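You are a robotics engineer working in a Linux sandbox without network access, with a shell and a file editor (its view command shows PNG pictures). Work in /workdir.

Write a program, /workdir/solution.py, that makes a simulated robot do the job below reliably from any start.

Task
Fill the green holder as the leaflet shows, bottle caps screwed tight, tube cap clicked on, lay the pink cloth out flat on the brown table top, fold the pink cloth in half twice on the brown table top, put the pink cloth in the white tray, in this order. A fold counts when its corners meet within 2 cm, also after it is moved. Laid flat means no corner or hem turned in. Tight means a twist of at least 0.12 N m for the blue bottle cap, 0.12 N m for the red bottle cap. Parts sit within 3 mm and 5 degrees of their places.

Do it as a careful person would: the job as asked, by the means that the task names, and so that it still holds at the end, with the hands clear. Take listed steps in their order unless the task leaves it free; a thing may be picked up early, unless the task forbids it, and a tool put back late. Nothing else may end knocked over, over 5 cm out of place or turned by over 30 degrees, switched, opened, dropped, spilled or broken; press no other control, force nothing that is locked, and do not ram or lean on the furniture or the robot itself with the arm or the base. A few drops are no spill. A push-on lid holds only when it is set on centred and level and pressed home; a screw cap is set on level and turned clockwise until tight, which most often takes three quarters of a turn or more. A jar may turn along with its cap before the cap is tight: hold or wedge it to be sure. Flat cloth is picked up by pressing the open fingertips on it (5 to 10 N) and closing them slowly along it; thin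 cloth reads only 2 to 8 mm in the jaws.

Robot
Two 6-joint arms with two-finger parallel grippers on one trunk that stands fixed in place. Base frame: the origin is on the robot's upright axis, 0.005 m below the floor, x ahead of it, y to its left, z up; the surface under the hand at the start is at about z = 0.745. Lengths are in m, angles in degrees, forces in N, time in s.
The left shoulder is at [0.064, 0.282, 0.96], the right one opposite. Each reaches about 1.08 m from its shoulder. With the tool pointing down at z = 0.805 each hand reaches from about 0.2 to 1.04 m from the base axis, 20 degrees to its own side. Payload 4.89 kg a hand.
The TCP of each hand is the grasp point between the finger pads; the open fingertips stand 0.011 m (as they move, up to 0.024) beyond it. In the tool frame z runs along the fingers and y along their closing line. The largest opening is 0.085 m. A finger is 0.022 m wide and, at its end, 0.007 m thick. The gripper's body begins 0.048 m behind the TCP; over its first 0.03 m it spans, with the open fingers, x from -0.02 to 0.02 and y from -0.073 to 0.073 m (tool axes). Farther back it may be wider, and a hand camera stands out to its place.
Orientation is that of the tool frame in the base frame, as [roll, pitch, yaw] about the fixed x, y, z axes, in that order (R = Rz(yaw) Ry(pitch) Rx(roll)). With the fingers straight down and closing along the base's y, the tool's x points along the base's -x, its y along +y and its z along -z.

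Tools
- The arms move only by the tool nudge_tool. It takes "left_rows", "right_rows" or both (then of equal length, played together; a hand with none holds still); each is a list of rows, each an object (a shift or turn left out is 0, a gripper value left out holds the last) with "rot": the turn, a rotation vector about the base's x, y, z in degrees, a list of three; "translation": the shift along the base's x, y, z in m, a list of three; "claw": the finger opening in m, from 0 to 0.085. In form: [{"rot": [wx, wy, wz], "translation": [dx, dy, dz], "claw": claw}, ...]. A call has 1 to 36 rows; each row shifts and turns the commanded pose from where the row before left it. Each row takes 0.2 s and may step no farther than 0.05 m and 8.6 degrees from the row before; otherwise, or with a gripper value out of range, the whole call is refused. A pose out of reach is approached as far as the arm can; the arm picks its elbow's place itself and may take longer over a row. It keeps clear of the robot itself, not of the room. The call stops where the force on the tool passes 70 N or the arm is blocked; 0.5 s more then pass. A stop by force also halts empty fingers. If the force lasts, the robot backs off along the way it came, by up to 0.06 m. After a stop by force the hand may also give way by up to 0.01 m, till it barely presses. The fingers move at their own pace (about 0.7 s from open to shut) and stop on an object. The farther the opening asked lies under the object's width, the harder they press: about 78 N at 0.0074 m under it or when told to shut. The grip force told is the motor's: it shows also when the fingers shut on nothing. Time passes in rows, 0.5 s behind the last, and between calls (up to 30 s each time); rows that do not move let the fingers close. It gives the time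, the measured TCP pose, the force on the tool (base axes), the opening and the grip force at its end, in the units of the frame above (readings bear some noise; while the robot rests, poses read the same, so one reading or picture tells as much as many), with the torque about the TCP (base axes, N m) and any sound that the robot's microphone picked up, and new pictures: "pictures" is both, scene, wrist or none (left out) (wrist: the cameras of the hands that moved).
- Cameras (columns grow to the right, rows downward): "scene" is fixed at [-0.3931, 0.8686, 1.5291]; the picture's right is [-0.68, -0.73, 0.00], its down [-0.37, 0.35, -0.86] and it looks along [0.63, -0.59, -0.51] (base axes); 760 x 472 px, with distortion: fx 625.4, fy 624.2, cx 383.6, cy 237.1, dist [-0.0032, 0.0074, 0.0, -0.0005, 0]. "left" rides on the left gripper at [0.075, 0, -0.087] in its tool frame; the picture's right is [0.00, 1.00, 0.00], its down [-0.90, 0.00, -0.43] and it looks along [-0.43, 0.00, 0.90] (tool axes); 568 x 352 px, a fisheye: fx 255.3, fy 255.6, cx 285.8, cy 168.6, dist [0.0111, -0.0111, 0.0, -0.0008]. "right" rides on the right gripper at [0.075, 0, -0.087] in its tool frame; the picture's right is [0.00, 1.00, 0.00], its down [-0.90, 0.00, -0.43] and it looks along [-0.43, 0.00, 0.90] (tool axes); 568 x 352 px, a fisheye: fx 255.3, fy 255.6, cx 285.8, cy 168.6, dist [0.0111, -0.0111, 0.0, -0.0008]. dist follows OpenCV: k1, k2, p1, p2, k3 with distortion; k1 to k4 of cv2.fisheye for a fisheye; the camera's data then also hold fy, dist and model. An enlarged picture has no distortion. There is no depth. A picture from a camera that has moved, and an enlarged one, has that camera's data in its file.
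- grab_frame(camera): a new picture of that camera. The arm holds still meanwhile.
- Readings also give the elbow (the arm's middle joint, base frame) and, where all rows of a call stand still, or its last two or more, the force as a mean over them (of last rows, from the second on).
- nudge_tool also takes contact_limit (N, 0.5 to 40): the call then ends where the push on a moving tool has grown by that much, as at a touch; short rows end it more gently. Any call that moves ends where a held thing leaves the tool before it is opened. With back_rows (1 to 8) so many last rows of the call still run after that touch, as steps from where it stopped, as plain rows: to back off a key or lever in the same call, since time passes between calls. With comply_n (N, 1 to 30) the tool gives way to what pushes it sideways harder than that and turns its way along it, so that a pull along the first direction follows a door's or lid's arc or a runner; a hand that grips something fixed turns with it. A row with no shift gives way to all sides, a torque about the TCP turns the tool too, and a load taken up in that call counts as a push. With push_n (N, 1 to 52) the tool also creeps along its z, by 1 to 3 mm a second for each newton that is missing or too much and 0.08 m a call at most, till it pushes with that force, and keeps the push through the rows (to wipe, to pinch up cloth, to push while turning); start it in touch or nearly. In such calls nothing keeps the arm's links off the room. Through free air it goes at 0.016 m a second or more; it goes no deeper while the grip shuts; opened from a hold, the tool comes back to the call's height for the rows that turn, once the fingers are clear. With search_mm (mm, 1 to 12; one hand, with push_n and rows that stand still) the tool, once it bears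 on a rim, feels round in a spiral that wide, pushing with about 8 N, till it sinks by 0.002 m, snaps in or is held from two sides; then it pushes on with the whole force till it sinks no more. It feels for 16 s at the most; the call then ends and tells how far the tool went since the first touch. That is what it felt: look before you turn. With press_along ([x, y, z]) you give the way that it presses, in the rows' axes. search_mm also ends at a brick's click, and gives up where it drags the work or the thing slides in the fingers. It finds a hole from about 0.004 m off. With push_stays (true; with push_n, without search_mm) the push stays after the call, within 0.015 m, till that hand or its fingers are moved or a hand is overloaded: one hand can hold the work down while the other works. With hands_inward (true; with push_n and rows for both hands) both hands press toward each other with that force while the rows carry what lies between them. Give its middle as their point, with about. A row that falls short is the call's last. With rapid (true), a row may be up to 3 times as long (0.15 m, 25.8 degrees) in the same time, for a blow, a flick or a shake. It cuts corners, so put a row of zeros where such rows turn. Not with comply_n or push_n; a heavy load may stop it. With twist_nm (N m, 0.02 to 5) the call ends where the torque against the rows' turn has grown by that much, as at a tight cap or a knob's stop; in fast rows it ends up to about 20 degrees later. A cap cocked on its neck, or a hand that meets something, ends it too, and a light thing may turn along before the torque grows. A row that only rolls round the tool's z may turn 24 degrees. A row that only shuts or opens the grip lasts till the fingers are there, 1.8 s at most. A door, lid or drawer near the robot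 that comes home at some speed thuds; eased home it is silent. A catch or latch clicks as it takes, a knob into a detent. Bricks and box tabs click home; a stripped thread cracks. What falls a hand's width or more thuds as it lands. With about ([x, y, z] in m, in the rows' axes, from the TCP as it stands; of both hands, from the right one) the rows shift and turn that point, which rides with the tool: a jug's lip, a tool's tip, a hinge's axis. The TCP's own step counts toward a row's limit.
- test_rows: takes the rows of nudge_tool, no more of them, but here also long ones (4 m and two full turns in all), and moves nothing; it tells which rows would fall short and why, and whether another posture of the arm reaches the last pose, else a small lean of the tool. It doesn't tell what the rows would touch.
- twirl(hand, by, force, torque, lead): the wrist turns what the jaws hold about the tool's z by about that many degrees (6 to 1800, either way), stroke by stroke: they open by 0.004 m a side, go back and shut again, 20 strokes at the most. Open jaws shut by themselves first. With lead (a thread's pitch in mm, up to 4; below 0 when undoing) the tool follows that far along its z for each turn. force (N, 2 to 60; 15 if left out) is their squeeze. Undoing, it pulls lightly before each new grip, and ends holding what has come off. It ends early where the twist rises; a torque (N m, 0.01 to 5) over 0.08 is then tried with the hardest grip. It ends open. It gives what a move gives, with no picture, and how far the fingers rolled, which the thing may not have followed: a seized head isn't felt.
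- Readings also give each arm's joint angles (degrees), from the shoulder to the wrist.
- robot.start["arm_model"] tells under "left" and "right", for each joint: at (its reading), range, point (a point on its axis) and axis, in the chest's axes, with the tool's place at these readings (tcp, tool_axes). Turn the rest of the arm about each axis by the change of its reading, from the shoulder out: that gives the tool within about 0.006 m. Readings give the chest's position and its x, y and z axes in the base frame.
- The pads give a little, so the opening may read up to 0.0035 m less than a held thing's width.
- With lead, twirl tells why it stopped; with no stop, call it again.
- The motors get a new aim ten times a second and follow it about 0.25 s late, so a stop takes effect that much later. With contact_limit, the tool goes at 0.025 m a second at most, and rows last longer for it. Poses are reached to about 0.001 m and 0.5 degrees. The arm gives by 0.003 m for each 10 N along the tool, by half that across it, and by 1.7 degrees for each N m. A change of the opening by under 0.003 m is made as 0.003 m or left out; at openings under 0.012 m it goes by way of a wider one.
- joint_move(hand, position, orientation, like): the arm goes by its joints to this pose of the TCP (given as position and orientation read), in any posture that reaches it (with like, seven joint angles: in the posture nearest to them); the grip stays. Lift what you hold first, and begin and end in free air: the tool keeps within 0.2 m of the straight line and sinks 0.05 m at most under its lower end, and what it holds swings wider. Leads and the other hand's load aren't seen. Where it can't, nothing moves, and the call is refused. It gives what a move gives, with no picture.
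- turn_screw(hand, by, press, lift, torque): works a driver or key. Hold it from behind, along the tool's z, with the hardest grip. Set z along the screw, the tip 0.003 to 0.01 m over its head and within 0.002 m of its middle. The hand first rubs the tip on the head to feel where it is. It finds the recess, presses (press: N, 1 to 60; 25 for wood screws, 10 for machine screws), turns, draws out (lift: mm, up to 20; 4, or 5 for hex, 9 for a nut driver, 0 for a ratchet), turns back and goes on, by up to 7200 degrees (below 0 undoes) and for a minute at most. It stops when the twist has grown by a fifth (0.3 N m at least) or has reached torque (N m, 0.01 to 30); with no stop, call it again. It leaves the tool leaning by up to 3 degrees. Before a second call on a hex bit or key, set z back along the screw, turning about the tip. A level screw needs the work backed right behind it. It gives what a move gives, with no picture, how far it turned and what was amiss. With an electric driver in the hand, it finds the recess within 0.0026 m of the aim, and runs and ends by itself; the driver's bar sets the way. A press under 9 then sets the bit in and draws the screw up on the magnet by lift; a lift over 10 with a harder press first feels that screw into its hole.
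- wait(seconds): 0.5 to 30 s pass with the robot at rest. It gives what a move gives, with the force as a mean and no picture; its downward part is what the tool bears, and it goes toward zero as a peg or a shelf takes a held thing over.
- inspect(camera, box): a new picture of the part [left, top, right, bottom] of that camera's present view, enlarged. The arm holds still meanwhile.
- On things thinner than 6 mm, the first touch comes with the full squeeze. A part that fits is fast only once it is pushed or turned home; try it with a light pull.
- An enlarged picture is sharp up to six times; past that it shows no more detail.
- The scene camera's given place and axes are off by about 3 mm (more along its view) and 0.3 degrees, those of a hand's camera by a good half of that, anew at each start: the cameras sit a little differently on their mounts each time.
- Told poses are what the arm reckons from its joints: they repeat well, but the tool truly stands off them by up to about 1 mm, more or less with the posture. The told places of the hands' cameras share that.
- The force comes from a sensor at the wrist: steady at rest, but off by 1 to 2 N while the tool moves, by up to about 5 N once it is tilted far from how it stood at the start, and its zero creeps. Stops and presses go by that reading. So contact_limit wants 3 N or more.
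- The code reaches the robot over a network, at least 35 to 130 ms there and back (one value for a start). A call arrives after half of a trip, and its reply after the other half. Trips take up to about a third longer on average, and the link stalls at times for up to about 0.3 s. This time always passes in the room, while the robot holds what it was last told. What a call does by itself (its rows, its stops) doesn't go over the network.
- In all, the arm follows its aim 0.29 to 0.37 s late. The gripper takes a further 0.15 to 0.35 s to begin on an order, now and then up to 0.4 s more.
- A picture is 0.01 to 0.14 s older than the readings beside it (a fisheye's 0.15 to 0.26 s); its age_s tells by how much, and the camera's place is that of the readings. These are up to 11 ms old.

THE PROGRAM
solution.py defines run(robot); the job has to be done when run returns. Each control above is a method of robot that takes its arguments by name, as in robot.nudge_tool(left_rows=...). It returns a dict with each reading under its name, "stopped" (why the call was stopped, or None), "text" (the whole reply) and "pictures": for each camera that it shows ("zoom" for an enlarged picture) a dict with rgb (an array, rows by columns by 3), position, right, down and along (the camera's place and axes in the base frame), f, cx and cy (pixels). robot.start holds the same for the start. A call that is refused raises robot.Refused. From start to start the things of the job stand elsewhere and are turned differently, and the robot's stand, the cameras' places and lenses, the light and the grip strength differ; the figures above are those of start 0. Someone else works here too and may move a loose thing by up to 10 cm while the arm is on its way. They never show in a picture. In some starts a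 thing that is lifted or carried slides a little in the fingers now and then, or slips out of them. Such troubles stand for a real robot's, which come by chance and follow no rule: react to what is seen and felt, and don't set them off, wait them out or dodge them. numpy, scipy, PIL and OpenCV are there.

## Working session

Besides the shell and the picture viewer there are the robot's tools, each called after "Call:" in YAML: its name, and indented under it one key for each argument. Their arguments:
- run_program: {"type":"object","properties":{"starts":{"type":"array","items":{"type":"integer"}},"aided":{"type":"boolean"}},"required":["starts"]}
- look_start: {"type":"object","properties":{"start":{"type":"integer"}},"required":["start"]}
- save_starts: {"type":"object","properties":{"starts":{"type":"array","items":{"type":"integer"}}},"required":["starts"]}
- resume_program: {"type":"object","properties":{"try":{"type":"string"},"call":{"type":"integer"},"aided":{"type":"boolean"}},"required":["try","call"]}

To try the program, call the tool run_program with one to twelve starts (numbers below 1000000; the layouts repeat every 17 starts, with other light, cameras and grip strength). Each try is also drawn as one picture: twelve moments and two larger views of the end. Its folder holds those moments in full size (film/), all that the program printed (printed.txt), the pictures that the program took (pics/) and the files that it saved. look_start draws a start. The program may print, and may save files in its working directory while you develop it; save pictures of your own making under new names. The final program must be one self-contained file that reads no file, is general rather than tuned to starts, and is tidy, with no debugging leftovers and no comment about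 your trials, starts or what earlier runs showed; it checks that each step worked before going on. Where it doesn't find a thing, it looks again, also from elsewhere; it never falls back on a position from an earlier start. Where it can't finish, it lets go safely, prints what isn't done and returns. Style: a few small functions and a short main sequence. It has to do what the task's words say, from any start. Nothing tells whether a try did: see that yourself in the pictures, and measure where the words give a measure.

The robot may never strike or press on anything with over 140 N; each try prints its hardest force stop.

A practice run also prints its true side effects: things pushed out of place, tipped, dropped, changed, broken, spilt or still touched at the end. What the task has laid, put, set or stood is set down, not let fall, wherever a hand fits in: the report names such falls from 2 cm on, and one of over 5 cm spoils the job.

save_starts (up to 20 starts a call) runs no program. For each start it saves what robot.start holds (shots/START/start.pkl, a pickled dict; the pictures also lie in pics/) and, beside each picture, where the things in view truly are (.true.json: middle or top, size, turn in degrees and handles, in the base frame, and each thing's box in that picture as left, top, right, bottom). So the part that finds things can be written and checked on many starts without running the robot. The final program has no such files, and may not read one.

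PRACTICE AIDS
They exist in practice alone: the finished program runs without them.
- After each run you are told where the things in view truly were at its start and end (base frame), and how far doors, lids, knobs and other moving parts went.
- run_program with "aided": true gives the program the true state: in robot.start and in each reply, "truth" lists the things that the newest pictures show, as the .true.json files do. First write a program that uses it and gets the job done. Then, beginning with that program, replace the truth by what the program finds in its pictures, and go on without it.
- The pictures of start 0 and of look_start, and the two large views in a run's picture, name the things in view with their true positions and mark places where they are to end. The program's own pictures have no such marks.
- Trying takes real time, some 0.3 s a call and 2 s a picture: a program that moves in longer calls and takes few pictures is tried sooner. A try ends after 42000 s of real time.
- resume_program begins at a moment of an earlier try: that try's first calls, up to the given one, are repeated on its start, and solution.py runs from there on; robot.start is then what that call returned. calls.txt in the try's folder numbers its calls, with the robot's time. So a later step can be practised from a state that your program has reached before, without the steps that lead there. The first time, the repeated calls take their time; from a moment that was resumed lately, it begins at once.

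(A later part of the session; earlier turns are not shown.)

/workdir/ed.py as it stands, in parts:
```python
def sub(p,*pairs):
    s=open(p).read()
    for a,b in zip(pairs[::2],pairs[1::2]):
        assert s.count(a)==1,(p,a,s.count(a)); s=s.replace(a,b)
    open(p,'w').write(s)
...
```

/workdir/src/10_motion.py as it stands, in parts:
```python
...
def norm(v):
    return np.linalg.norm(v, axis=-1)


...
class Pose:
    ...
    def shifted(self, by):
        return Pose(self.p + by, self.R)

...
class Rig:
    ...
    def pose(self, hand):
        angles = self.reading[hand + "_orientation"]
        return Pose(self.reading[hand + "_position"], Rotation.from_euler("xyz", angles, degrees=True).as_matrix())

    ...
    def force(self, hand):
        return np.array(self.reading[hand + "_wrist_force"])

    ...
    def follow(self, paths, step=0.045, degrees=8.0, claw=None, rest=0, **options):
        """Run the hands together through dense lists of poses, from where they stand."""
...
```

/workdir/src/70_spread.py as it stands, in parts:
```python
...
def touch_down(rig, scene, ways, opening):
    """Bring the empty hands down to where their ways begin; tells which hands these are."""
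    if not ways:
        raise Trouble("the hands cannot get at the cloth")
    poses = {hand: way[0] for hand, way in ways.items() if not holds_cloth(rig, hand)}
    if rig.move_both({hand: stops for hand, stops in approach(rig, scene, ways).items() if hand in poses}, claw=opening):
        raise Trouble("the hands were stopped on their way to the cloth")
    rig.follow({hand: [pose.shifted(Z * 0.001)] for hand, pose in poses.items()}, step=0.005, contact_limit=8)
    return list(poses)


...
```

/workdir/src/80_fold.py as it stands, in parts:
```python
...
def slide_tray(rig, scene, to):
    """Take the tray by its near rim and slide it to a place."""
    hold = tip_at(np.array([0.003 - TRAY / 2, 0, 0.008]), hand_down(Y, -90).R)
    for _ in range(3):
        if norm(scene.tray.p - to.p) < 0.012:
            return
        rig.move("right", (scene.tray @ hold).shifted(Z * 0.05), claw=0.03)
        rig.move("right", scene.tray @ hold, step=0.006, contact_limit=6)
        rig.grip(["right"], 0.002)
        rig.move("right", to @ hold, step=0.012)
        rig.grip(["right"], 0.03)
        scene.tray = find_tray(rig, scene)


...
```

```bash
cd /workdir && cat src/20_vision.py src/40_scene.py
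```

```text
# ---------------------------------------------------------------- pictures

# Hues as (log red/green, log blue/green), counted from the hue of the brown table top; shade deepens them.
HUES = {"brown": [(0, 0), (-0.04, 0.06)], "white": [(-0.22, 0.24), (-0.17, 0.13), (-0.28, 0.08)],
        "pink": [(0.03, 0.32), (0.1, 0.23)], "yellow": [(-0.06, -0.55), (0, -1.1)], "orange": [(0.48, -0.62), (0.5, -1.0)],
        "red": [(0.5, 0.2), (0.85, -0.15), (0.92, -0.55)], "purple": [(0.08, 0.7), (0.33, 1.05)],
        "blue": [(-0.52, 0.65), (-0.7, 0.85)], "teal": [(-0.83, 0.28)], "green": [(-0.55, -0.05), (-0.95, -0.3)]}
COLOURS = list(HUES) + ["black"]
CAMERA = Pose([0.075, 0, -0.087], np.c_[Y, unit([-0.9026, 0, -0.4305]), unit([-0.4305, 0, 0.9026])])
FREE_VIEW = 17.0


class View:
    """An enlarged (distortion-free) picture of a hand camera, with the colour of each pixel."""

    def __init__(self, rig, hand, picture):
        self.mount, self.hand = rig.mount, hand
        self.tool, self.opening = rig.pose(hand), rig.width(hand)
        axes = np.c_[picture["right"], picture["down"], picture["along"]]
        self.told = Pose(picture["position"], Rotation.from_matrix(axes).as_matrix())
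        self.f, self.middle = picture["f"], np.array([picture["cx"], picture["cy"]])
        self.rgb = np.asarray(picture["rgb"], np.float32)
        self.shape = self.rgb.shape[:2]
        self.hidden = shadow(self, self.tool, fingers(self.opening))
        self.classify(rig.browns)

    @property
    def camera(self):
        return self.told @ self.mount[self.hand]

    def classify(self, browns):
        logs = np.log(cv2.GaussianBlur(self.rgb, (0, 0), 1.0) + 4)
        tones = np.dstack([logs[..., [0, 2]] - logs[..., [1]], logs.mean(axis=2)])
        some = tones[::4, ::4][self.hidden[::4, ::4] == 0]
        brown = browns.get(self.hand, np.array([0.2, -0.28, 4.5]))
        for reach in (0.1, 0.08) if self.hand in browns else (0.2, 0.14, 0.1, 0.08):
            near = (norm(some[:, :2] - brown[:2]) < reach) & (some[:, 2] > 3.7)
            if near.mean() > 0.06:
                brown = np.median(some[near], axis=0)
        if near.mean() > 0.35:
            browns[self.hand] = brown
        self.hue, self.light = np.float32(tones - brown)[..., :2], tones[..., 2] - brown[2]
        gaps = [np.min([norm(self.hue - np.float32(hue)) for hue in hues], axis=0) for hues in HUES.values()]
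        self.colours = np.argmin(gaps, axis=0)
        dark = self.light < np.where(self.mask("white"), -0.55, -1.0)
        self.colours[dark & self.mask("brown", "white", "pink")] = COLOURS.index("black")

    def mask(self, *names):
        return np.isin(self.colours, [COLOURS.index(name) for name in names])

    def pixels(self, points):
        local = self.camera.inv()(points)
        return local[..., :2] / np.maximum(local[..., 2:], 1e-3) * self.f + self.middle

    def on_plane(self, pixels, z):
        camera = self.camera
        rays = np.c_[(np.reshape(pixels, (-1, 2)) - self.middle) / self.f, np.ones(np.size(pixels) // 2)] @ camera.R.T
        return camera.p + rays * (z - camera.p[2]) / np.minimum(rays[:, 2:], -0.02)

    def holds(self, pixels, margin=2):
        return np.all((pixels >= margin) & (pixels < np.array(self.shape[::-1]) - 1 - margin), axis=-1)


def picture(rig, hand, points):
    """An enlarged picture that takes in the given points, as far as the camera sees them."""
    lens = rig.robot.start["pictures"][hand]
    local = (rig.pose(hand) @ CAMERA).inv()(points)
    angle = np.minimum(np.arctan2(norm(local[:, :2]), local[:, 2]), 1.0)
    spots = unit(local[:, :2]) * angle[:, None] * lens["f"] + [lens["cx"], lens["cy"]]
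    size = np.array(lens["rgb"].shape[1::-1])
    low = np.clip(spots.min(axis=0), 0, size - 60)
    high = np.clip(spots.max(axis=0), low + 60, size)
    reply = rig.call("inspect", camera=hand, box=[int(v) for v in (*low, *high)])
    return View(rig, hand, reply["pictures"]["zoom"])


def ring(centre, radius):
    return np.array([centre + radius * level(angle) for angle in range(0, 360, 30)])


def viewpoint(arm, target, height, side=180.0):
    """A reachable hand pose whose camera sees the target, clear of the fingers, from about overhead."""
    for back in np.arange(0, 0.6, 0.02):
        eye = target + height * Z + back * unit(at_height(arm.base - target, 0))
        along = unit(target - eye)
        right = unit(np.cross(along, level(side)))
        pose = Pose(eye, turn(right, -FREE_VIEW) @ np.c_[right, np.cross(along, right), along]) @ CAMERA.inv()
        if arm.reaches(pose):
            return pose
    raise Trouble("a place to look at is out of reach")


def outlines(mask, least):
    """Outer contours of the mask's patches of at least so many pixels, the largest first."""
    found = cv2.findContours(mask.astype(np.uint8), cv2.RETR_EXTERNAL, cv2.CHAIN_APPROX_NONE)[0]
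    found = sorted(found, key=cv2.contourArea, reverse=True)
    return [each[:, 0].astype(float) for each in found if cv2.contourArea(each) >= least]


# ---------------------------------------------------------------- the things and the holder

def turned(*profile):
    """Sections of a round body from (z, radius) pairs."""
    return [(z, r, r, r) for z, r in profile]


def rounded(a, b, height, r):
    """Sections of a box with rounded edges."""
    steps = ((0, 1), (0.3 * r, 0.3), (r, 0), (height - r, 0), (height - 0.3 * r, 0.3), (height, 1))
    return [(z, a - r * inset, b - r * inset, r * (1 - inset) + 0.1) for z, inset in steps]


def distance_to(sections, points):
    """About how far points (in the body's frame) are outside a body."""
    z, *sizes = np.array(sections, float).T / 1000
    a, b, r = (np.interp(points[:, 2], z, size) for size in sizes)
    corner = abs(points[:, :2]) - np.c_[a - r, b - r]
    out = np.c_[norm(np.maximum(corner, 0)) + np.minimum(corner.max(axis=1), 0) - r,
                np.maximum(z[0] - points[:, 2], points[:, 2] - z[-1])]
    return norm(np.maximum(out, 0)) + np.minimum(out.max(axis=1), 0)


class Thing:
    """A loose part: convex bodies round its z axis, from its foot up, and where it was seen last.

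    It is held at the height hold, squeezed by give (mm). A dark end is not fitted; it only tells how the thing lies.
    """

    def __init__(self, name, colours, bodies, hold, dark_end=None, give=4):
        self.name, self.colours, self.hold, self.give = name, colours, hold / 1000, give / 1000
        self.bodies, self.dark_end = bodies + [dark_end] * bool(dark_end), dark_end
        self.solids = [solid(body) for body in bodies]
        self.coloured, self.corners = np.concatenate(self.solids), np.concatenate([solid(body) for body in self.bodies])
        self.points = np.concatenate([spread(solid(body)) for body in self.bodies])
        self.half = np.array(bodies[0])[:, 1:3].max(axis=0) / 1000
        self.round, self.height = np.ptp(self.half) < 0.002, self.corners[:, 2].max()
        self.pose, self.trust, self.home = None, 0.0, False

    @property
    def upright(self):
        return self.pose.R[2, 2] > 0.97

    @property
    def middle(self):
        return self.pose(Z * self.height / 2)

    def mask(self, view):
        mask = cv2.morphologyEx(np.uint8(view.mask(*self.colours)), cv2.MORPH_CLOSE, np.ones((3, 3), np.uint8))
        return cv2.fillPoly(mask, [np.int32(patch) for patch in outlines(mask, 100)], 1)

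    def fit(self, view, pose, freedom, hidden=0):
        return fit(view, self.mask(view), lambda at: silhouette(view, at, self.solids), pose, freedom, view.hidden | hidden)

    def resting(self, R):
        """Its pose, turned so, on a level surface with its middle over the origin."""
        return Pose(at_height(-R[:, 2] * self.height / 2, -np.min(self.corners @ R[2])), R)

    def rests(self):
        """The ways it can lie on a level surface: for each face, its poses all the way round."""
        for R in [np.eye(3), turn(X, 90)] + [turn(Y, 90)] * (not self.round):
            yaws = [0] if self.round and R[2, 2] > 0.5 else range(0, 360, 12)
            yield [self.resting(turn(Z, yaw) @ R) for yaw in yaws]

    def laid_over(self, view, hull, pose):
        """A pose shifted to lie under a patch of a picture, and how well the two overlap."""
        for _ in range(2):
            middles = view.on_plane([middle_of(hull), middle_of(self.drawn(view, pose))], pose(self.coloured)[:, 2].mean())
            pose = pose.shifted(middles[0] - middles[1])
        return pose, self.overlap(view, hull, pose)

    def drawn(self, view, pose):
        return cv2.convexHull(np.float32(view.pixels(pose(self.coloured))))

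    def overlap(self, view, hull, pose):
        drawn = self.drawn(view, pose)
        both = cv2.intersectConvexConvex(hull, drawn)[0]
        return both / (cv2.contourArea(hull) + cv2.contourArea(drawn) - both) * self.end_seen(view, pose)

    def askew(self, views, hulls):
        """The pose, turned any way, that best explains a patch in each of several views; and how well."""
        rays = [unit(view.on_plane(middle_of(hull), 0)[0] - view.camera.p) for view, hull in zip(views, hulls)]
        across = [np.eye(3) - np.outer(ray, ray) for ray in rays]
        middle = np.linalg.solve(sum(across), sum(each @ view.camera.p for each, view in zip(across, views)))
        placed = lambda u: Pose(middle).varied(u * np.repeat([0.02, 1], 3)) @ Pose(-Z * self.coloured[:, 2].max() / 2)
        misfit = lambda u: 1 - np.mean([self.overlap(view, hull, placed(u)) for view, hull in zip(views, hulls)])
        starts = sorted(np.c_[np.zeros((300, 3)), Rotation.random(300, 0).as_rotvec()], key=misfit)[:4]
        best = min((minimize(misfit, u, method="Nelder-Mead", options={"initial_simplex": u + 0.2 * np.eye(7, 6), "maxfev": 300})
                    for u in starts), key=lambda result: result.fun)
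        return placed(best.x), 1 - best.fun

    def shows(self, view, pose, mask):
        """How much of its place in a picture lies in a mask."""
        place = cv2.erode(shadow(view, pose, self.solids), np.ones((3, 3), np.uint8)) > 0
        return mask[place].sum() / max(place.sum(), 1)

    def sighting(self, view, guess):
        """The fitted pose on the table, and how far outline and colours bear it out."""
        pose, share = self.fit(view, guess, ANY_PLACE)
        tint = self.shows(view, pose, self.mask(view)) ** 0.5 * min(1, self.shows(view, pose, view.mask(self.colours[0])) / 0.3)
        whole = view.holds(view.pixels(pose(self.coloured))).mean()
        return pose, share * tint * whole * self.end_seen(view, pose) * (1 if self.dark_end or pose.R[2, 2] > 0.9 else 0.9)

    def hollow(self, view):
        """Whether the middle of a cap's upper end is darker than its rim."""
        rim, middle = (sample(view.light, view.pixels(ring(self.pose(Z * self.height), r))[None]).mean() for r in (0.0098, 0.004))
        return rim - middle > 0.12

    def end_seen(self, view, pose):
        """A factor from 0.75 to 1 for how well a dark end shows where this pose puts it."""
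        if not self.dark_end:
            return 1.0
        spots = view.pixels(pose(np.outer(np.linspace(0.72, 0.92, 6) * self.height, Z)))
        return 0.75 + 0.25 * np.mean((sample(view.light, spots[None]) < -0.4) & view.holds(spots))


def make_things():
    neck = [turned((61.5, 7.5), (70.5, 7.5), (74.5, 3.6)), turned((74, 3.7), (81, 1.9))]
    screw_cap = [turned((0, 11.3), (19.3, 11.3), (22.7, 9.6))]
    return {thing.name: thing for thing in (
        Thing("cleaner bottle", ("white", "blue", "teal"), [rounded(19, 12, 62, 4)] + neck, 47),
        Thing("anti-static bottle", ("white", "red", "orange"), [rounded(15, 11, 62, 4)] + neck, 47),
        Thing("block", ("teal",), [rounded(14, 20, 52.4, 3)], 39, give=9),
        Thing("blower", ("orange",), [turned((0, 11), (7, 16.6), (20, 18.3), (34, 19), (46, 17.6), (53, 12.6), (61, 4.5))],
              38, turned((61, 4.2), (92, 1.8)), give=8),
        Thing("tube", ("purple",), [turned((0, 11), (61, 11)), turned((61, 8.4), (66, 7.8), (72, 3.4))], 48),
        Thing("brush", ("yellow",), [[(0, 6.2, 5.4, 4), (2, 8, 7, 5.5), (75, 8, 7, 5.5)]], 64, turned((75, 6.5), (115, 7.5))),
        Thing("blue cap", ("blue",), screw_cap, 14),
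        Thing("red cap", ("red",), screw_cap, 14),
        Thing("tube cap", ("white",), [turned((0, 11.4), (15.8, 11.4))], 13))}


# The holder's frame lies in the middle of its top, with the labelled front toward -x.
HOLDER = [(-26, 31, 126, 0), (0, 31, 126, 0)]
POCKETS = {"cleaner bottle": (98, 12.7, 19.7, 0), "anti-static bottle": (52, 11.7, 15.7, 0),
           "brush": (18, 8.7, 8.7, 8.7), "tube": (-12, 11.7, 11.7, 11.7),
           "blower": (-54, 19.7, 19.7, 19.7), "block": (-101, 20.7, 14.7, 0)}
POCKET_DEPTH = 0.022
TABLE_FROM_HOLDER = Pose([0.059, -0.315, -0.026])
LEAFLET_FROM = 0.02
TRAY, TRAY_RIM, TRAY_Y = 0.22, 0.02, -0.33
ANY_PLACE = (0.01, 0.01, 0, 0, 0, 10)


def holder_rims():
    loops = [solid(HOLDER[1:])[::-1]] + [solid([(0, *size)], Y * y / 1000) for y, *size in POCKETS.values()]
    return np.concatenate([around(loop, loop, 0.002) for loop in loops])


def fit_holder(view, pose, freedom, hidden=0, reach=0.005):
    green = view.mask("green")
    top = green & (view.light > np.percentile(view.light[green], 75) - 0.4) if green.any() else green
    rims = holder_rims()
    rims = rims[view.holds(view.pixels(pose(rims[:, 0])))]
    return fit(view, top, lambda _: rims, pose, freedom, view.hidden | hidden, reach)


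def find_holder(view, height):
    """The holder's pose, from the green patch that its rims fit best; None if there is none."""
    found = []
    for patch in outlines(view.mask("green"), 800)[:3]:
        middle, sides, angle = cv2.minAreaRect(np.float32(view.on_plane(patch, height)[:, :2]))
        for yaw in np.array([0, 180]) + angle + 90 * (sides[0] > sides[1]):
            guess = Pose(at_height(middle, height), turn(Z, yaw))
            found.append(fit_holder(view, guess, (0.01, 0.01, 0.015, 0, 0, 3), reach=0.012))
    pose, share = max(found, key=lambda each: each[1], default=(None, 0))
    return pose if share > 0.55 else None


class Scene:
    """What is known of the table: its frame, the holder, the things and the cloth."""

    def __init__(self, holder):
        self.holder, self.table = holder, holder @ TABLE_FROM_HOLDER
        self.z, self.tray = self.table.p[2], self.table @ Pose([-0.15, TRAY_Y, 0])
        self.things, self.cloth = make_things(), np.empty((0, 3))

    def known(self, but=None):
        return [thing for thing in self.things.values() if thing.pose and thing is not but]

    def covered(self, view, things):
        return shadow(view, Pose(), [thing.pose(solid(body)) for thing in things for body in thing.bodies])

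    def top(self, view, beyond=0.0):
        """The pixels that show the table in front of the leaflet, and so much of the bench beyond its left end."""
        return shadow(view, self.table, [np.array([(x, y, 0) for x in (-0.338, LEAFLET_FROM) for y in (-0.21, 0.588 + beyond)])])

    def bare(self, view):
        """The same without the holder and what it holds."""
        taken = shadow(view, self.holder, [solid(HOLDER)]) | self.covered(view, [t for t in self.known() if t.home])
        return self.top(view) & ~taken

    def patches(self, view, mask, thinnest=3):
        """The hulls of those patches of a mask that are large enough for a thing."""
        mask = cv2.morphologyEx(mask, cv2.MORPH_OPEN, np.ones((thinnest, thinnest), np.uint8))
        return [cv2.convexHull(np.float32(patch)) for patch in outlines(mask, (0.012 * view.f / (view.camera.p[2] - self.z)) ** 2)]

    def strays(self, view, thing):
        """Patches of a thing's colours that no other thing accounts for, as far as it may have rolled."""
        alike = self.covered(view, [other for other in self.known(but=thing) if set(other.colours) & set(thing.colours)])
        free = self.top(view, 0.2 * thing.round) & ~cv2.dilate(alike | view.hidden, np.ones((7, 7), np.uint8))
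        return self.patches(view, thing.mask(view) & free, 7)

    def guesses(self, view, thing):
        """Resting poses that might explain a patch of the thing's colours."""
        for hull in self.patches(view, thing.mask(view) & self.bare(view)):
            spot = view.on_plane(middle_of(hull), self.z)[0]
            for rests in thing.rests():
                laid = sorted((thing.laid_over(view, hull, rest.shifted(spot)) for rest in rests), key=lambda g: -g[1])
                yield from (pose for pose, overlap in laid[:3] if overlap > 0.5)

    def update(self, view):
        """Give each loose thing the place that a view, or else an earlier one, bears out best."""
        loose, sightings = [thing for thing in self.things.values() if not thing.home], []
        for thing in loose:
            guesses, thing.trust = list(self.guesses(view, thing)), thing.trust * 0.8
            if thing.pose and view.holds(view.pixels(thing.pose(thing.corners)), 8).all():
                guesses, thing.trust = guesses + [thing.pose], 0.0
                if thing.shows(view, thing.pose, view.mask("brown")) > 0.5:
                    thing.pose = None
            sightings += [(*thing.sighting(view, guess), thing) for guess in guesses]
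        for pose, trust, thing in sorted(sightings, key=lambda sighting: -sighting[1]):
            middle = pose(Z * thing.height / 2)
            rivals = [thing] + [other for other in loose if other.pose and norm((other.middle - middle)[:2]) < 0.019]
            if trust > max(0.6, *(rival.trust for rival in rivals)):
                for rival in rivals:
                    rival.pose, rival.trust = None, 0.0
                thing.pose, thing.trust = pose, trust
        self.note_cloth(view)

    def note_cloth(self, view):
        pink = cv2.erode(np.uint8(view.mask("pink")) & self.bare(view), np.ones((7, 7), np.uint8))
        points = view.on_plane(np.argwhere(pink[::5, ::5])[:, ::-1] * 5, self.z + 0.01)
        self.cloth = np.r_[self.cloth[~view.holds(view.pixels(self.cloth))], points]

    def clearance(self, points, but=None):
        """How near points come to the leaflet, the tray's rim, the holder and the things; the cloth may be brushed."""
        low = points[points[:, 2] < self.z + 0.15]
        x, y, z = self.table.inv()(points).T
        gaps = [np.maximum.reduce([LEAFLET_FROM + 0.4 * z - x, -0.12 - y, z - 0.28]).min()]
        x, y, z = abs(self.tray.inv()(points)).T
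        gaps.append(np.maximum(abs(np.maximum(x, y) - TRAY / 2) - 0.004, z - TRAY_RIM).min())
        for pose, bodies in [(self.holder, [HOLDER])] + [(each.pose, each.bodies) for each in self.known(but)]:
            near = pose.inv()(low[norm(low - pose.p) < 0.16])
            gaps += [distance_to(body, near).min() for body in bodies if len(near)]
        lowest = low[low[:, 2] < self.z + 0.025]
        if len(lowest) and len(self.cloth):
            gaps.append(0.002 + KDTree(self.cloth[:, :2]).query(lowest[:, :2])[0].min() / 2)
        return min(gaps)


def middle_of(polygon):
    moments = cv2.moments(polygon)
    return np.array([moments["m10"], moments["m01"]]) / max(moments["m00"], 1e-9)
```

```bash
cd /workdir; ls exp; for f in dbg zz c0 h1 cap res known i3 i4; do echo "--- $f"; cat exp/$f.py; done
```

```text
c0.py
cap.py
cl.py
dbg.py
e1.py
e2.py
e3.py
e4.py
e5.py
e6.py
e7.py
e8.py
f1.py
f2.py
f3.py
f4.py
f5.py
f6.py
f7.py
f8.py
f9.py
fx.py
g1.py
g2.py
g3.py
g4.py
g5.py
g6.py
g7.py
g8.py
g9.py
h1.py
h2.py
h3.py
h4.py
i1.py
i2.py
i3.py
i4.py
k0.py
known.py
lib0.py
old_80_fold.py.txt
res.py
zz.py
--- dbg

# ---------------------------------------------------------------- dev helpers
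import pickle, time, sys
np.set_printoptions(precision=4,suppress=True,linewidth=200)
_log=open('log.txt','w'); _t0=time.time(); _n=[0]
def log(*a):
    print(f'[{_n[0]}]',*a,file=_log,flush=True)
_call=Rig.call
def _logged(self,control,**kw):
    r=_call(self,control,**kw); _n[0]+=1
    extra=[l for l in r['text'].split('\n') if not l.startswith(('left_','right_','chest','time','left joints','right joints','truth')) and 'has an f, cx' not in l]
    if control not in('inspect','grab_frame'):
        hs=[h for h in HANDS if h+'_rows' in kw or kw.get('hand')==h] or HANDS
        o={k:v for k,v in kw.items() if not k.endswith('_rows')}
        log('   ',f"t={r['time']} w={time.time()-_t0:.0f}",control[:5],o or '',*[f"{h[0]}:{r[h+'_position']} {r[h+'_orientation']} F{r[h+'_wrist_force']} T{r[h+'_wrist_torque']} w{r[h+'_gripper_width']} g{r[h+'_grip_force']}" for h in hs],[e[:150] for e in extra] or '')
    return r
Rig.call=_logged
def truth(rig,name):
    for t in rig.reading.get('truth',[]):
        if t['name']==name: return t
def cloth_truth(rig,T=None,tag=''):
    t=truth(rig,'pink cloth')
    if t: log('CLOTH',tag,(np.round(T.inv()(t['own_corners']),3).tolist() if T else t['own_corners']),t['lies_open'],t['top_z'])
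    return t
def true_table(rig):
    for cam in ('right','left','scene',None):
        t=truth(rig,'white tray')
        if t: break
        rig.call('grab_frame',camera=cam)
    R=turn(Z,t['yaw']+90)
    return Pose(np.r_[t['centre'][:2],t['foot_top_z'][0]]+R@[0.15,0.33,0],R)
MOUNT0=Pose([0.075,0,-0.087],np.c_[[0,1,0],unit([-0.9026,0,-0.4305]),unit([-0.4305,0,0.9026])])
def looking(cam_pos,along,right):
    a=unit(along); r=np.array(right,float); r=unit(r-a*(r@a))
    return Pose(cam_pos,np.c_[r,np.cross(a,r),a])@MOUNT0.inv()
def zoom(rig,h,box=(150,40,420,250),name=None):
    z=rig.call('inspect',camera=h,box=list(box))['pictures']['zoom']
    if name: cv2.imwrite(name+'.png',z['rgb'][...,::-1])
    return z
_views=[]
_vinit=View.__init__
def _vsave(self,rig,hand,pic):
    browns=dict(rig.browns)
    _vinit(self,rig,hand,pic)
    d=dict(hand=hand,pic={k:(np.array(v) if k=='rgb' else v) for k,v in pic.items()},reading={k:v for k,v in rig.reading.items() if k not in('pictures','arm_model')},call=_n[0]+0,browns=browns,mount={h:(m.p,m.R) for h,m in rig.mount.items()})
    self.id=len(_views); _views.append(0)
    d['pic']['rgb']=cv2.imencode('.png',d['pic']['rgb'])[1]
    pickle.dump(d,open(f'view{self.id:03d}.pkl','wb'))
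View.__init__=_vsave

_cm=Rig.can_move
def _cm2(self,stops):
    tr_=self.robot.test_rows; seen=[]
    class P:
        Refused=self.robot.Refused
        def test_rows(_,**k):
            r=tr_(**k); _n[0]+=1; seen.append(r['text']); return r
    real,self.robot=self.robot,P()
    try: ok=_cm(self,stops)
    finally: self.robot=real
    if not ok: log('NOGO',seen[0][:200].replace('\n',' ') if seen else 'hand gap')
    return ok
Rig.can_move=_cm2
--- zz
_run=run
def run(robot):
    try: _run(robot)
    except Exception:
        import traceback; log('CRASH',traceback.format_exc())
--- c0

_S=[None]
def fake_scene(rig):
    T=true_table(rig); sc=Scene(T@TABLE_FROM_HOLDER.inv()); _S[0]=sc
    pickle.dump((T.p,T.R),open('T.pkl','wb')); log('TABLE',repr(T.p),heading(T.R[:,0])); return sc
def given_scene(p,yaw):
    _S[0]=Scene(Pose(p,turn(Z,yaw))@TABLE_FROM_HOLDER.inv()); return _S[0]
_ci=cloth_in
def cloth_in(v,z):
    o=_ci(v,z); T=_S[0].table
    im=np.ascontiguousarray(v.rgb[...,::-1]).astype(np.uint8)
    if o:
      for c in o.corners:
        u=v.pixels(c.p).round().astype(int); cv2.circle(im,tuple(map(int,u)),5,(0,0,255),1); cv2.putText(im,f'{c.flaw:.1f}',(int(u[0])+5,int(u[1])),0,0.6,(0,255,255),2)
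      log('OUTLINE v',v.id,'area',round(o.open,3),'edges',[round(float(norm(a.p-b.p)),3) for a,b in o.whole_edges()],[(T.inv()(c.p)[:2].round(3).tolist(),round(c.angle),round(float(c.blunt)*1000,1),[len(r) for r in c.runs]) for c in o.corners[:5]])
    cv2.imwrite(f'c{v.id:03d}.jpg',im)
    return o
_sc=see_cloth
def see_cloth(rig,scene,*a,**k):
    _S[0]=scene; o=_sc(rig,scene,*a,**k); cloth_truth(rig,scene.table); return o
def _wrapf(name):
    f=globals()[name]
    def g(*a,**k):
        log('>>',name); return f(*a,**k)
    globals()[name]=g
for _nm in ('lay_by_edge','shake_out','lay_out'): _wrapf(_nm)
_pinch=pinch
def pinch(rig,scene,ways,*a,**k):
    try: _pinch(rig,scene,ways,*a,**k)
    finally: log('PINCH',[(h,rig.width(h),rig.reading[h+'_grip_force'],round(float(norm(rig.force(h))),1),round(rig.arm[h].roll(p[0])),round(np.degrees(np.arccos(min(1,-p[0].R[2,2]))))) for h,p in (ways or {}).items()])
_draw=draw
SNAP=[False]
def draw(rig,ways,part=slice(None),**k):
    if SNAP[0]: k['pictures']='scene'
    try: return _draw(rig,ways,part,**k)
    finally:
        if 'contact_limit' in k: log('TAUT',round(float(norm(rig.pose('left')(Z*.0245)-rig.pose('right')(Z*.0245))),3),round(float(norm(rig.force('left'))),1))
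        if max(norm(rig.force(h)) for h in ways)>8: log('FORCE',[rig.force(h) for h in ways])
--- h1
def _after(name,fn):
    f=globals()[name]
    def g(*a,**k):
        log('>>',name)
        try: return f(*a,**k)
        finally: fn(*a)
    globals()[name]=g
_fs=find_scene
def find_scene(rig):
    s=_fs(rig); log('TABLE',s.table.p.round(5).tolist(),round(heading(s.table.R[:,0]),2),'mount',rig.mount['left'].p.round(5).tolist()); _S[0]=s; return s
def _kitend(rig,scene):
    rig.call('grab_frame',camera='scene')
    for th in scene.things.values(): tr(rig,th,'end')
    log('KIT DONE',rig.reading['time'])
_after('fill_holder',_kitend)
_after('spread_cloth',lambda rig,s: log('FLAT',rig.reading['time']))
_after('stretch',lambda *a:0)
_neat=neat
def neat(scene,o,longest,least):
    log('STEP',{.465:'first_fold',.235:'second_fold',.22:'prescoop'}.get(least,'tray'),0,o.box(scene.table)[1],round(o.open,3)); return _neat(scene,o,longest,least)
_after('take_at_edge',lambda rig,*a: log('SCOOPW',f"{rig.width('left')},{rig.width('right')}"))
_after('slide_tray',lambda rig,s,to: log('TRAY',s.table.inv()(s.tray.p),s.table.inv()(to.p),truth(rig,'white tray') and s.table.inv()(truth(rig,'white tray')['centre'])))
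for _nm in ('uncover','drag_free','seek','plan_aside'): _wrapf(_nm)
_sa=seek_askew
def seek_askew(rig,scene,thing,spot):
    r=_sa(rig,scene,thing,spot); log('ASKEW',thing.name,'v',len(_views)-2,spot,ps(r[0]),round(r[1],2)); tr(rig,thing); return r
--- cap
CAP=[1300]
_cc=Rig.call
class TimeUp(Exception): pass
def _capped(self,control,**kw):
    if self.reading['time']>CAP[0]: raise TimeUp()
    return _cc(self,control,**kw)
Rig.call=_capped
--- res

def resumed(robot):
    st=robot.start
    if 'arm_model' not in st or 'left' not in st.get('pictures',{}):
        st.update(robot.wait(seconds=0.5))
        st['arm_model']={'left': {'at': [2.68, 12.69, 0.0, 93.26, 105.97, 90.01, 2.64], 'range': [[-170.0, 170.0], [-95.0, 112.0], [0.0, 0.0], [2.0, 164.0], [-66.0, 273.0], [-170.0, 170.0], [-175.0, 175.0]], 'point': [[0.06, 0.42, 0.0], [0.0536, 0.2821, 0.0], [0.0536, 0.2821, 0.0], [0.153, 0.4086, 0.4146], [0.5295, 0.3911, 0.3069], [0.5235, 0.2642, 0.3069], [0.6235, 0.2595, 0.2069]], 'axis': [[0.0, 0.0, -1.0], [0.0467, 0.9989, 0.0], [0.0, 0.0, 0.0], [0.0467, 0.9989, 0.0], [-0.0467, -0.9989, 0.0], [0.9989, -0.0467, 0.0004], [-0.0004, -0.0002, 1.0]], 'slides': [False, False, False, False, False, False, False], 'tcp': [0.6235, 0.2596, 0.0649], 'tool_axes': [[-1.0, 0.0005, -0.0004], [0.0005, 1.0, 0.0002], [0.0004, 0.0002, -1.0]]}, 'right': {'at': [11.77, 4.04, 0.0, 101.62, 105.59, 90.02, 11.87], 'range': [[-170.0, 170.0], [-95.0, 112.0], [0.0, 0.0], [2.0, 164.0], [-66.0, 273.0], [-170.0, 170.0], [-175.0, 175.0]], 'point': [[0.06, -0.42, 0.0], [0.0318, -0.2849, 0.0], [0.0318, -0.2849, 0.0], [0.0879, -0.407, 0.4239], [0.4574, -0.33, 0.3182], [0.4315, -0.2057, 0.3182], [0.5293, -0.1853, 0.2181]], 'axis': [[0.0, 0.0, 1.0], [-0.204, 0.979, 0.0], [0.0, 0.0, 0.0], [-0.204, 0.979, 0.0], [0.204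, -0.979, 0.0], [-0.979, -0.204, 0.0011], [-0.001, -0.0005, -1.0]], 'slides': [False, False, False, False, False, False, False], 'tcp': [0.5291, -0.1854, 0.076], 'tool_axes': [[-1.0, 0.0018, 0.001], [0.0018, 1.0, -0.0005], [-0.001, -0.0005, -1.0]]}}
        lens=dict(f=255.3,cx=285.8,cy=168.6,rgb=np.zeros((352,568,3),np.uint8))
        st['pictures']={'left':lens,'right':lens}
    return Rig(robot)
--- known
KNOWN={'9': ([0.80515, -0.13137, 0.73986], -5.24, [6e-05, 0.00073, -0.00464]), '16': ([0.91478, -0.01808, 0.74866], 2.35, [-0.00133, -0.00025, 0.0006]), '7': ([0.82303, -0.08517, 0.73566], 0.8, [0.0021, 0.00158, -0.00277]), '11': ([0.77418, -0.08988, 0.72986], -2.29, [0.00084, 0.00116, 0.00109]), '13': ([0.81284, -0.1005, 0.74886], -0.16, [-0.0021, 0.00057, -0.00078]), '0': ([0.76276, -0.07362, 0.74516], 4.91, [-0.0004, 0.00057, -0.00113]), '10': ([0.77226, -0.08081, 0.73586], -2.86, [-0.00102, 0.00239, -0.00303]), '6': ([0.80557, -0.05801, 0.74136], -6.07, [3e-05, -0.002, -0.00157]), '15': ([0.80267, -0.01862, 0.74246], -3.57, [0.00022, 0.00138, -0.00116]), '14': ([0.85762, 0.02251, 0.74506], 5.82, [0.00074, 0.00029, 0.0007])}
def resumed_scene(robot):
    rig=resumed(robot); T=true_table(rig)
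    k=min(KNOWN,key=lambda k:norm(T.p-KNOWN[k][0])); p,yaw,m=KNOWN[k]; log('RESUMED',k)
    scene=given_scene(p,yaw); rig.mount['left']=Pose(m); rig.arm['right'].table=scene.table
    return rig,scene
def closecam(rig,p,tag='',r=36):
    if not _cam: _cam.update(rig.call('grab_frame',camera='scene')['pictures']['scene'])
    c=_cam; d=p-c['position']; u=c['f']*np.array([d@c['right'],d@c['down']])/(d@c['along'])+[c['cx'],c['cy']]
    u=np.clip(u,r+1,[758-r,470-r])
    z=rig.call('inspect',camera='scene',box=[int(v) for v in (*(u-[r,r*.75]),*(u+[r,r*.75]))])['pictures']['zoom']; cv2.imwrite(f'c{len(_views):03d}.jpg',z['rgb'][...,::-1]); _views.append(0)
    return corners(rig,tag)
_cam={}
def corners(rig,tag=''):
    for cam in ('left','right','scene'):
        if truth(rig,'pink cloth') and 'own_corners' in truth(rig,'pink cloth') and rig.reading.get('pictures'): break
        rig.call('grab_frame',camera=cam)
    return _S[0].table.inv()(cloth_truth(rig,_S[0].table,tag)['own_corners'])
--- i3
_lg=let_go
def let_go(rig,scene,*a):
    p=(rig.pose('left').p+rig.pose('right').p)/2; closecam(rig,p-Z*.02,'held',40); _lg(rig,scene,*a); closecam(rig,p-Z*.02,'free',40)
def run(robot):
    rig,scene=resumed_scene(robot); 
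    both=both_reach
    o=second_fold(rig, scene, first_fold(rig, scene, spread_cloth(rig,scene)))
    rig.arm['left'].longest-=.09
    put_away(rig, scene, o)
--- i4
_z0=[]
def rel(rig,tag):
    c=corners(rig)
    if not _z0: _z0.append(np.argsort(c[:,2]))
    d=((c-c.mean(0))*1000)[_z0[0]]; log('REL',tag,d.round().astype(int).tolist(),'max',round(1000*norm(c[:,None]-c).max()),c.mean(0)); return c
_rr=Rig.rows
def _rows(self,rows,**k):
    if 'push_n' in k: rel(self,'pinned')
    r=_rr(self,rows,**k)
    if 'push_n' in k: self.call('grab_frame',camera='left'); rel(self,'slid')
    return r
Rig.rows=_rows
def run(robot):
    rig,scene=resumed_scene(robot); o=see_cloth(rig,scene); rel(rig,'start')
    put_away(rig,scene,o); rel(rig,'end')
```

```bash
cd /workdir && cat ed.py b.sh lg.sh && python3 - <<'E'
from ed import *
sub('src/70_spread.py','''    rig.follow({hand: [pose.shifted(Z * 0.001)] for hand, pose in poses.items()}, step=0.005, contact_limit=8)
    return list(poses)''','''    for _ in range(3):
        rig.follow({hand: [pose.shifted(Z * 0.001)] for hand, pose in poses.items()}, step=0.005, contact_limit=8)
        if any(norm(rig.pose(hand).p - pose.p) < 0.008 or norm(rig.force(hand)) > 6 for hand, pose in poses.items()):
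            break
    return list(poses)''')
E
./b.sh exp/k0.py exp/c0.py exp/h1.py exp/res.py exp/known.py exp/i4.py; cat exp/k0.py | head -60
```

```text
def sub(p,*pairs):
    s=open(p).read()
    for a,b in zip(pairs[::2],pairs[1::2]):
        assert s.count(a)==1,(p,a,s.count(a)); s=s.replace(a,b)
    open(p,'w').write(s)
def refn(p,name,new):
    """replace top-level def name by new text"""
    import re
    s=open(p).read(); m=re.search(r'^(@.*\n)?def '+name+r'\(.*?(?=\n\n\n|\Z)',s,re.S|re.M) if False else re.search(r'^def '+name+r'\(.*?(?=\n\n\n|\n?\Z)',s,re.S|re.M)
    assert m,name
    s=s[:m.start()]+new.strip('\n')+s[m.end():] if new else s[:m.start()]+s[m.end():].lstrip('\n')
    open(p,'w').write(s)
#!/bin/bash
cd /workdir; cat src/*.py exp/dbg.py "$@" exp/zz.py > solution.py; python3 -m py_compile solution.py; date
#!/bin/bash
# lg.sh run [pattern] : log lines without plain calls
grep -vE '^\[[0-9]+\]     t=' runs/$1/log.txt | cut -c1-${2:-260}
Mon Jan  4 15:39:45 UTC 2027
NAMES={'cleaner bottle':'cleaner dropper bottle','anti-static bottle':'anti-static dropper bottle','block':'teal polishing block','blower':'orange dust blower','tube':'purple swab tube','brush':'yellow dusting brush','blue cap':'blue bottle cap','red cap':'red bottle cap','tube cap':'white tube cap'}
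def ps(p): return f"{np.round(p.p*1000,1).tolist()} z{np.round(p.R[:,2],3).tolist()} yaw{heading(p.R[:,0]):.1f}" if p else None
_tfit=Thing.fit
def _tf(self,view,pose,freedom,*a,**kw):
    r=_tfit(self,view,pose,freedom,*a,**kw)
    if freedom!=ANY_PLACE: log('  FIT',self.name,'v',view.id,f'{r[1]:.2f}','d',np.round((r[0].p-pose.p)*1000,1),np.round(rotvec(r[0].R@pose.R.T),1))
    return r
Thing.fit=_tf
_fh=fit_holder
def fit_holder(view,pose,*a,**kw):
    r=_fh(view,pose,*a,**kw); log('  FIT holder v',view.id,f'{r[1]:.2f}','d',np.round((r[0].p-pose.p)*1000,1)); return r
_plan=plan
def plan(rig,scene,thing,ways,goals):
    t=time.process_time(); r=_plan(rig,scene,thing,ways,goals)
    if r:
        g,goal=r; a,b=thing.pose@g.tool,goal@g.tool
        log('PLAN',thing.name,ps(thing.pose),f'w{g.width:.3f} o{g.opening:.3f}','take',ps(a),f'{room_for(rig,scene,thing,a,g.opening):.4f}','put',ps(b),f'{room_for(rig,scene,thing,b,g.width+.008):.4f}',f'{time.process_time()-t:.1f}s')
    return r
def tr(rig,thing,tag=''):
    t=truth(rig,NAMES[thing.name])
    log('TRUE',tag,thing.name,t and (t['centre'],t['yaw'],t['tilt'],t['foot_top_z']),'mine',thing.pose and (thing.pose(Z*thing.height/2),ps(thing.pose)))
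_lu=line_up
def line_up(rig,scene,thing,goal):
    r=_lu(rig,scene,thing,goal); rig.call('grab_frame',camera='left'); t=truth(rig,NAMES[thing.name])
    if t: log('INHAND',thing.name,'true-mine',np.round((t['centre']-thing.pose(Z*thing.height/2))*1000,1),'tilt',t['tilt'],'yaw',t['yaw'],'w',rig.width('left'))
    return r

_tt=feel
def feel(*a):
    r=_tt(*a); log('TOP',round(r*1000,1)); return r
_lh=lower_home
def lower_home(rig,thing,goal,slack):
    try: _lh(rig,thing,goal,slack)
    finally: log('SEAT',thing.name,np.round((thing.pose.p-goal.p)*1000,1),'F',rig.force('left'))
_cal=calibrate
def calibrate(rig,h):
    r=_cal(rig,h); log('CAL',h,r,rig.mount[h].p); return r
_pr=print
def print(*a,**k):
    if not k: log('PRINT',*a)
    _pr(*a,**k)
_up=Scene.update
def _upd(self,view):
    _up(self,view); log('  SCENE v',view.id,' '.join(f"{n[:6]}:{th.trust:.2f}{'' if th.upright else 'L'}" for n,th in self.things.items() if th.pose and not th.home))
Scene.update=_upd
```

Call:
resume_program:
  try: "runs/070_start10"
  call: 266
  aided: true

```text
start 10: the program ran to its end; ended at 742 s after 34 calls; force stops 0; side effects: none; picture: runs/072_start10/film.png
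truly, at the start (base frame, m): cleaner dropper bottle middle [0.646, 0.278, 0.777], turned -122.0 degrees; anti-static dropper bottle middle [0.571, 0.332, 0.777], turned -171.0 degrees; yellow dusting brush middle [0.522, 0.293, 0.744], turned 90.0 degrees; purple swab tube middle [0.527, 0.206, 0.773], turned 81.0 degrees; orange dust blower middle [0.648, -0.017, 0.783], turned -34.0 degrees; teal polishing block middle [0.588, 0.444, 0.763], turned 143.0 degrees; blue bottle cap middle [0.576, 0.174, 0.748], turned -175.0 degrees; red bottle cap middle [0.555, 0.037, 0.748], turned -148.0 degrees; white tube cap middle [0.656, 0.124, 0.745], turned 1.0 degrees; pink cloth middle [0.658, -0.137, 0.753], its own corners [[0.667, -0.08, 0.738], [0.727, -0.158, 0.738], [0.715, -0.253, 0.738], [0.602, -0.123, 0.742]], 29% lying open; brown table top top [0.774, -0.081, 0.737], turned -93.0 degrees; tray top [0.607, -0.403, 0.741], turned -93.0 degrees; white tray middle [0.607, -0.403, 0.747], turned -93.0 degrees; wiping kit leaflet middle [0.914, 0.103, 0.869], turned -92.0 degrees
truly, at the end (base frame, m): cleaner dropper bottle middle [0.734, 0.335, 0.781], turned -91.0 degrees; anti-static dropper bottle middle [0.732, 0.289, 0.781], turned -92.0 degrees; yellow dusting brush middle [0.73, 0.255, 0.798], turned 103.0 degrees; purple swab tube middle [0.729, 0.225, 0.777], turned 21.0 degrees; orange dust blower middle [0.727, 0.183, 0.787], turned -68.0 degrees; teal polishing block middle [0.724, 0.136, 0.767], turned 87.0 degrees; blue bottle cap middle [0.734, 0.335, 0.815], turned -70.0 degrees; red bottle cap middle [0.732, 0.289, 0.815], turned -32.0 degrees; white tube cap middle [0.729, 0.225, 0.811], turned -61.0 degrees; pink cloth middle [0.518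, -0.038, 0.741], its own corners [[0.586, 0.027, 0.748], [0.588, 0.029, 0.745], [0.592, 0.029, 0.744], [0.594, 0.029, 0.743]], 26% lying open; brown table top top [0.774, -0.081, 0.737], turned -93.0 degrees; tray top [0.611, -0.402, 0.741], turned -93.0 degrees; white tray middle [0.611, -0.402, 0.747], turned -93.0 degrees
```

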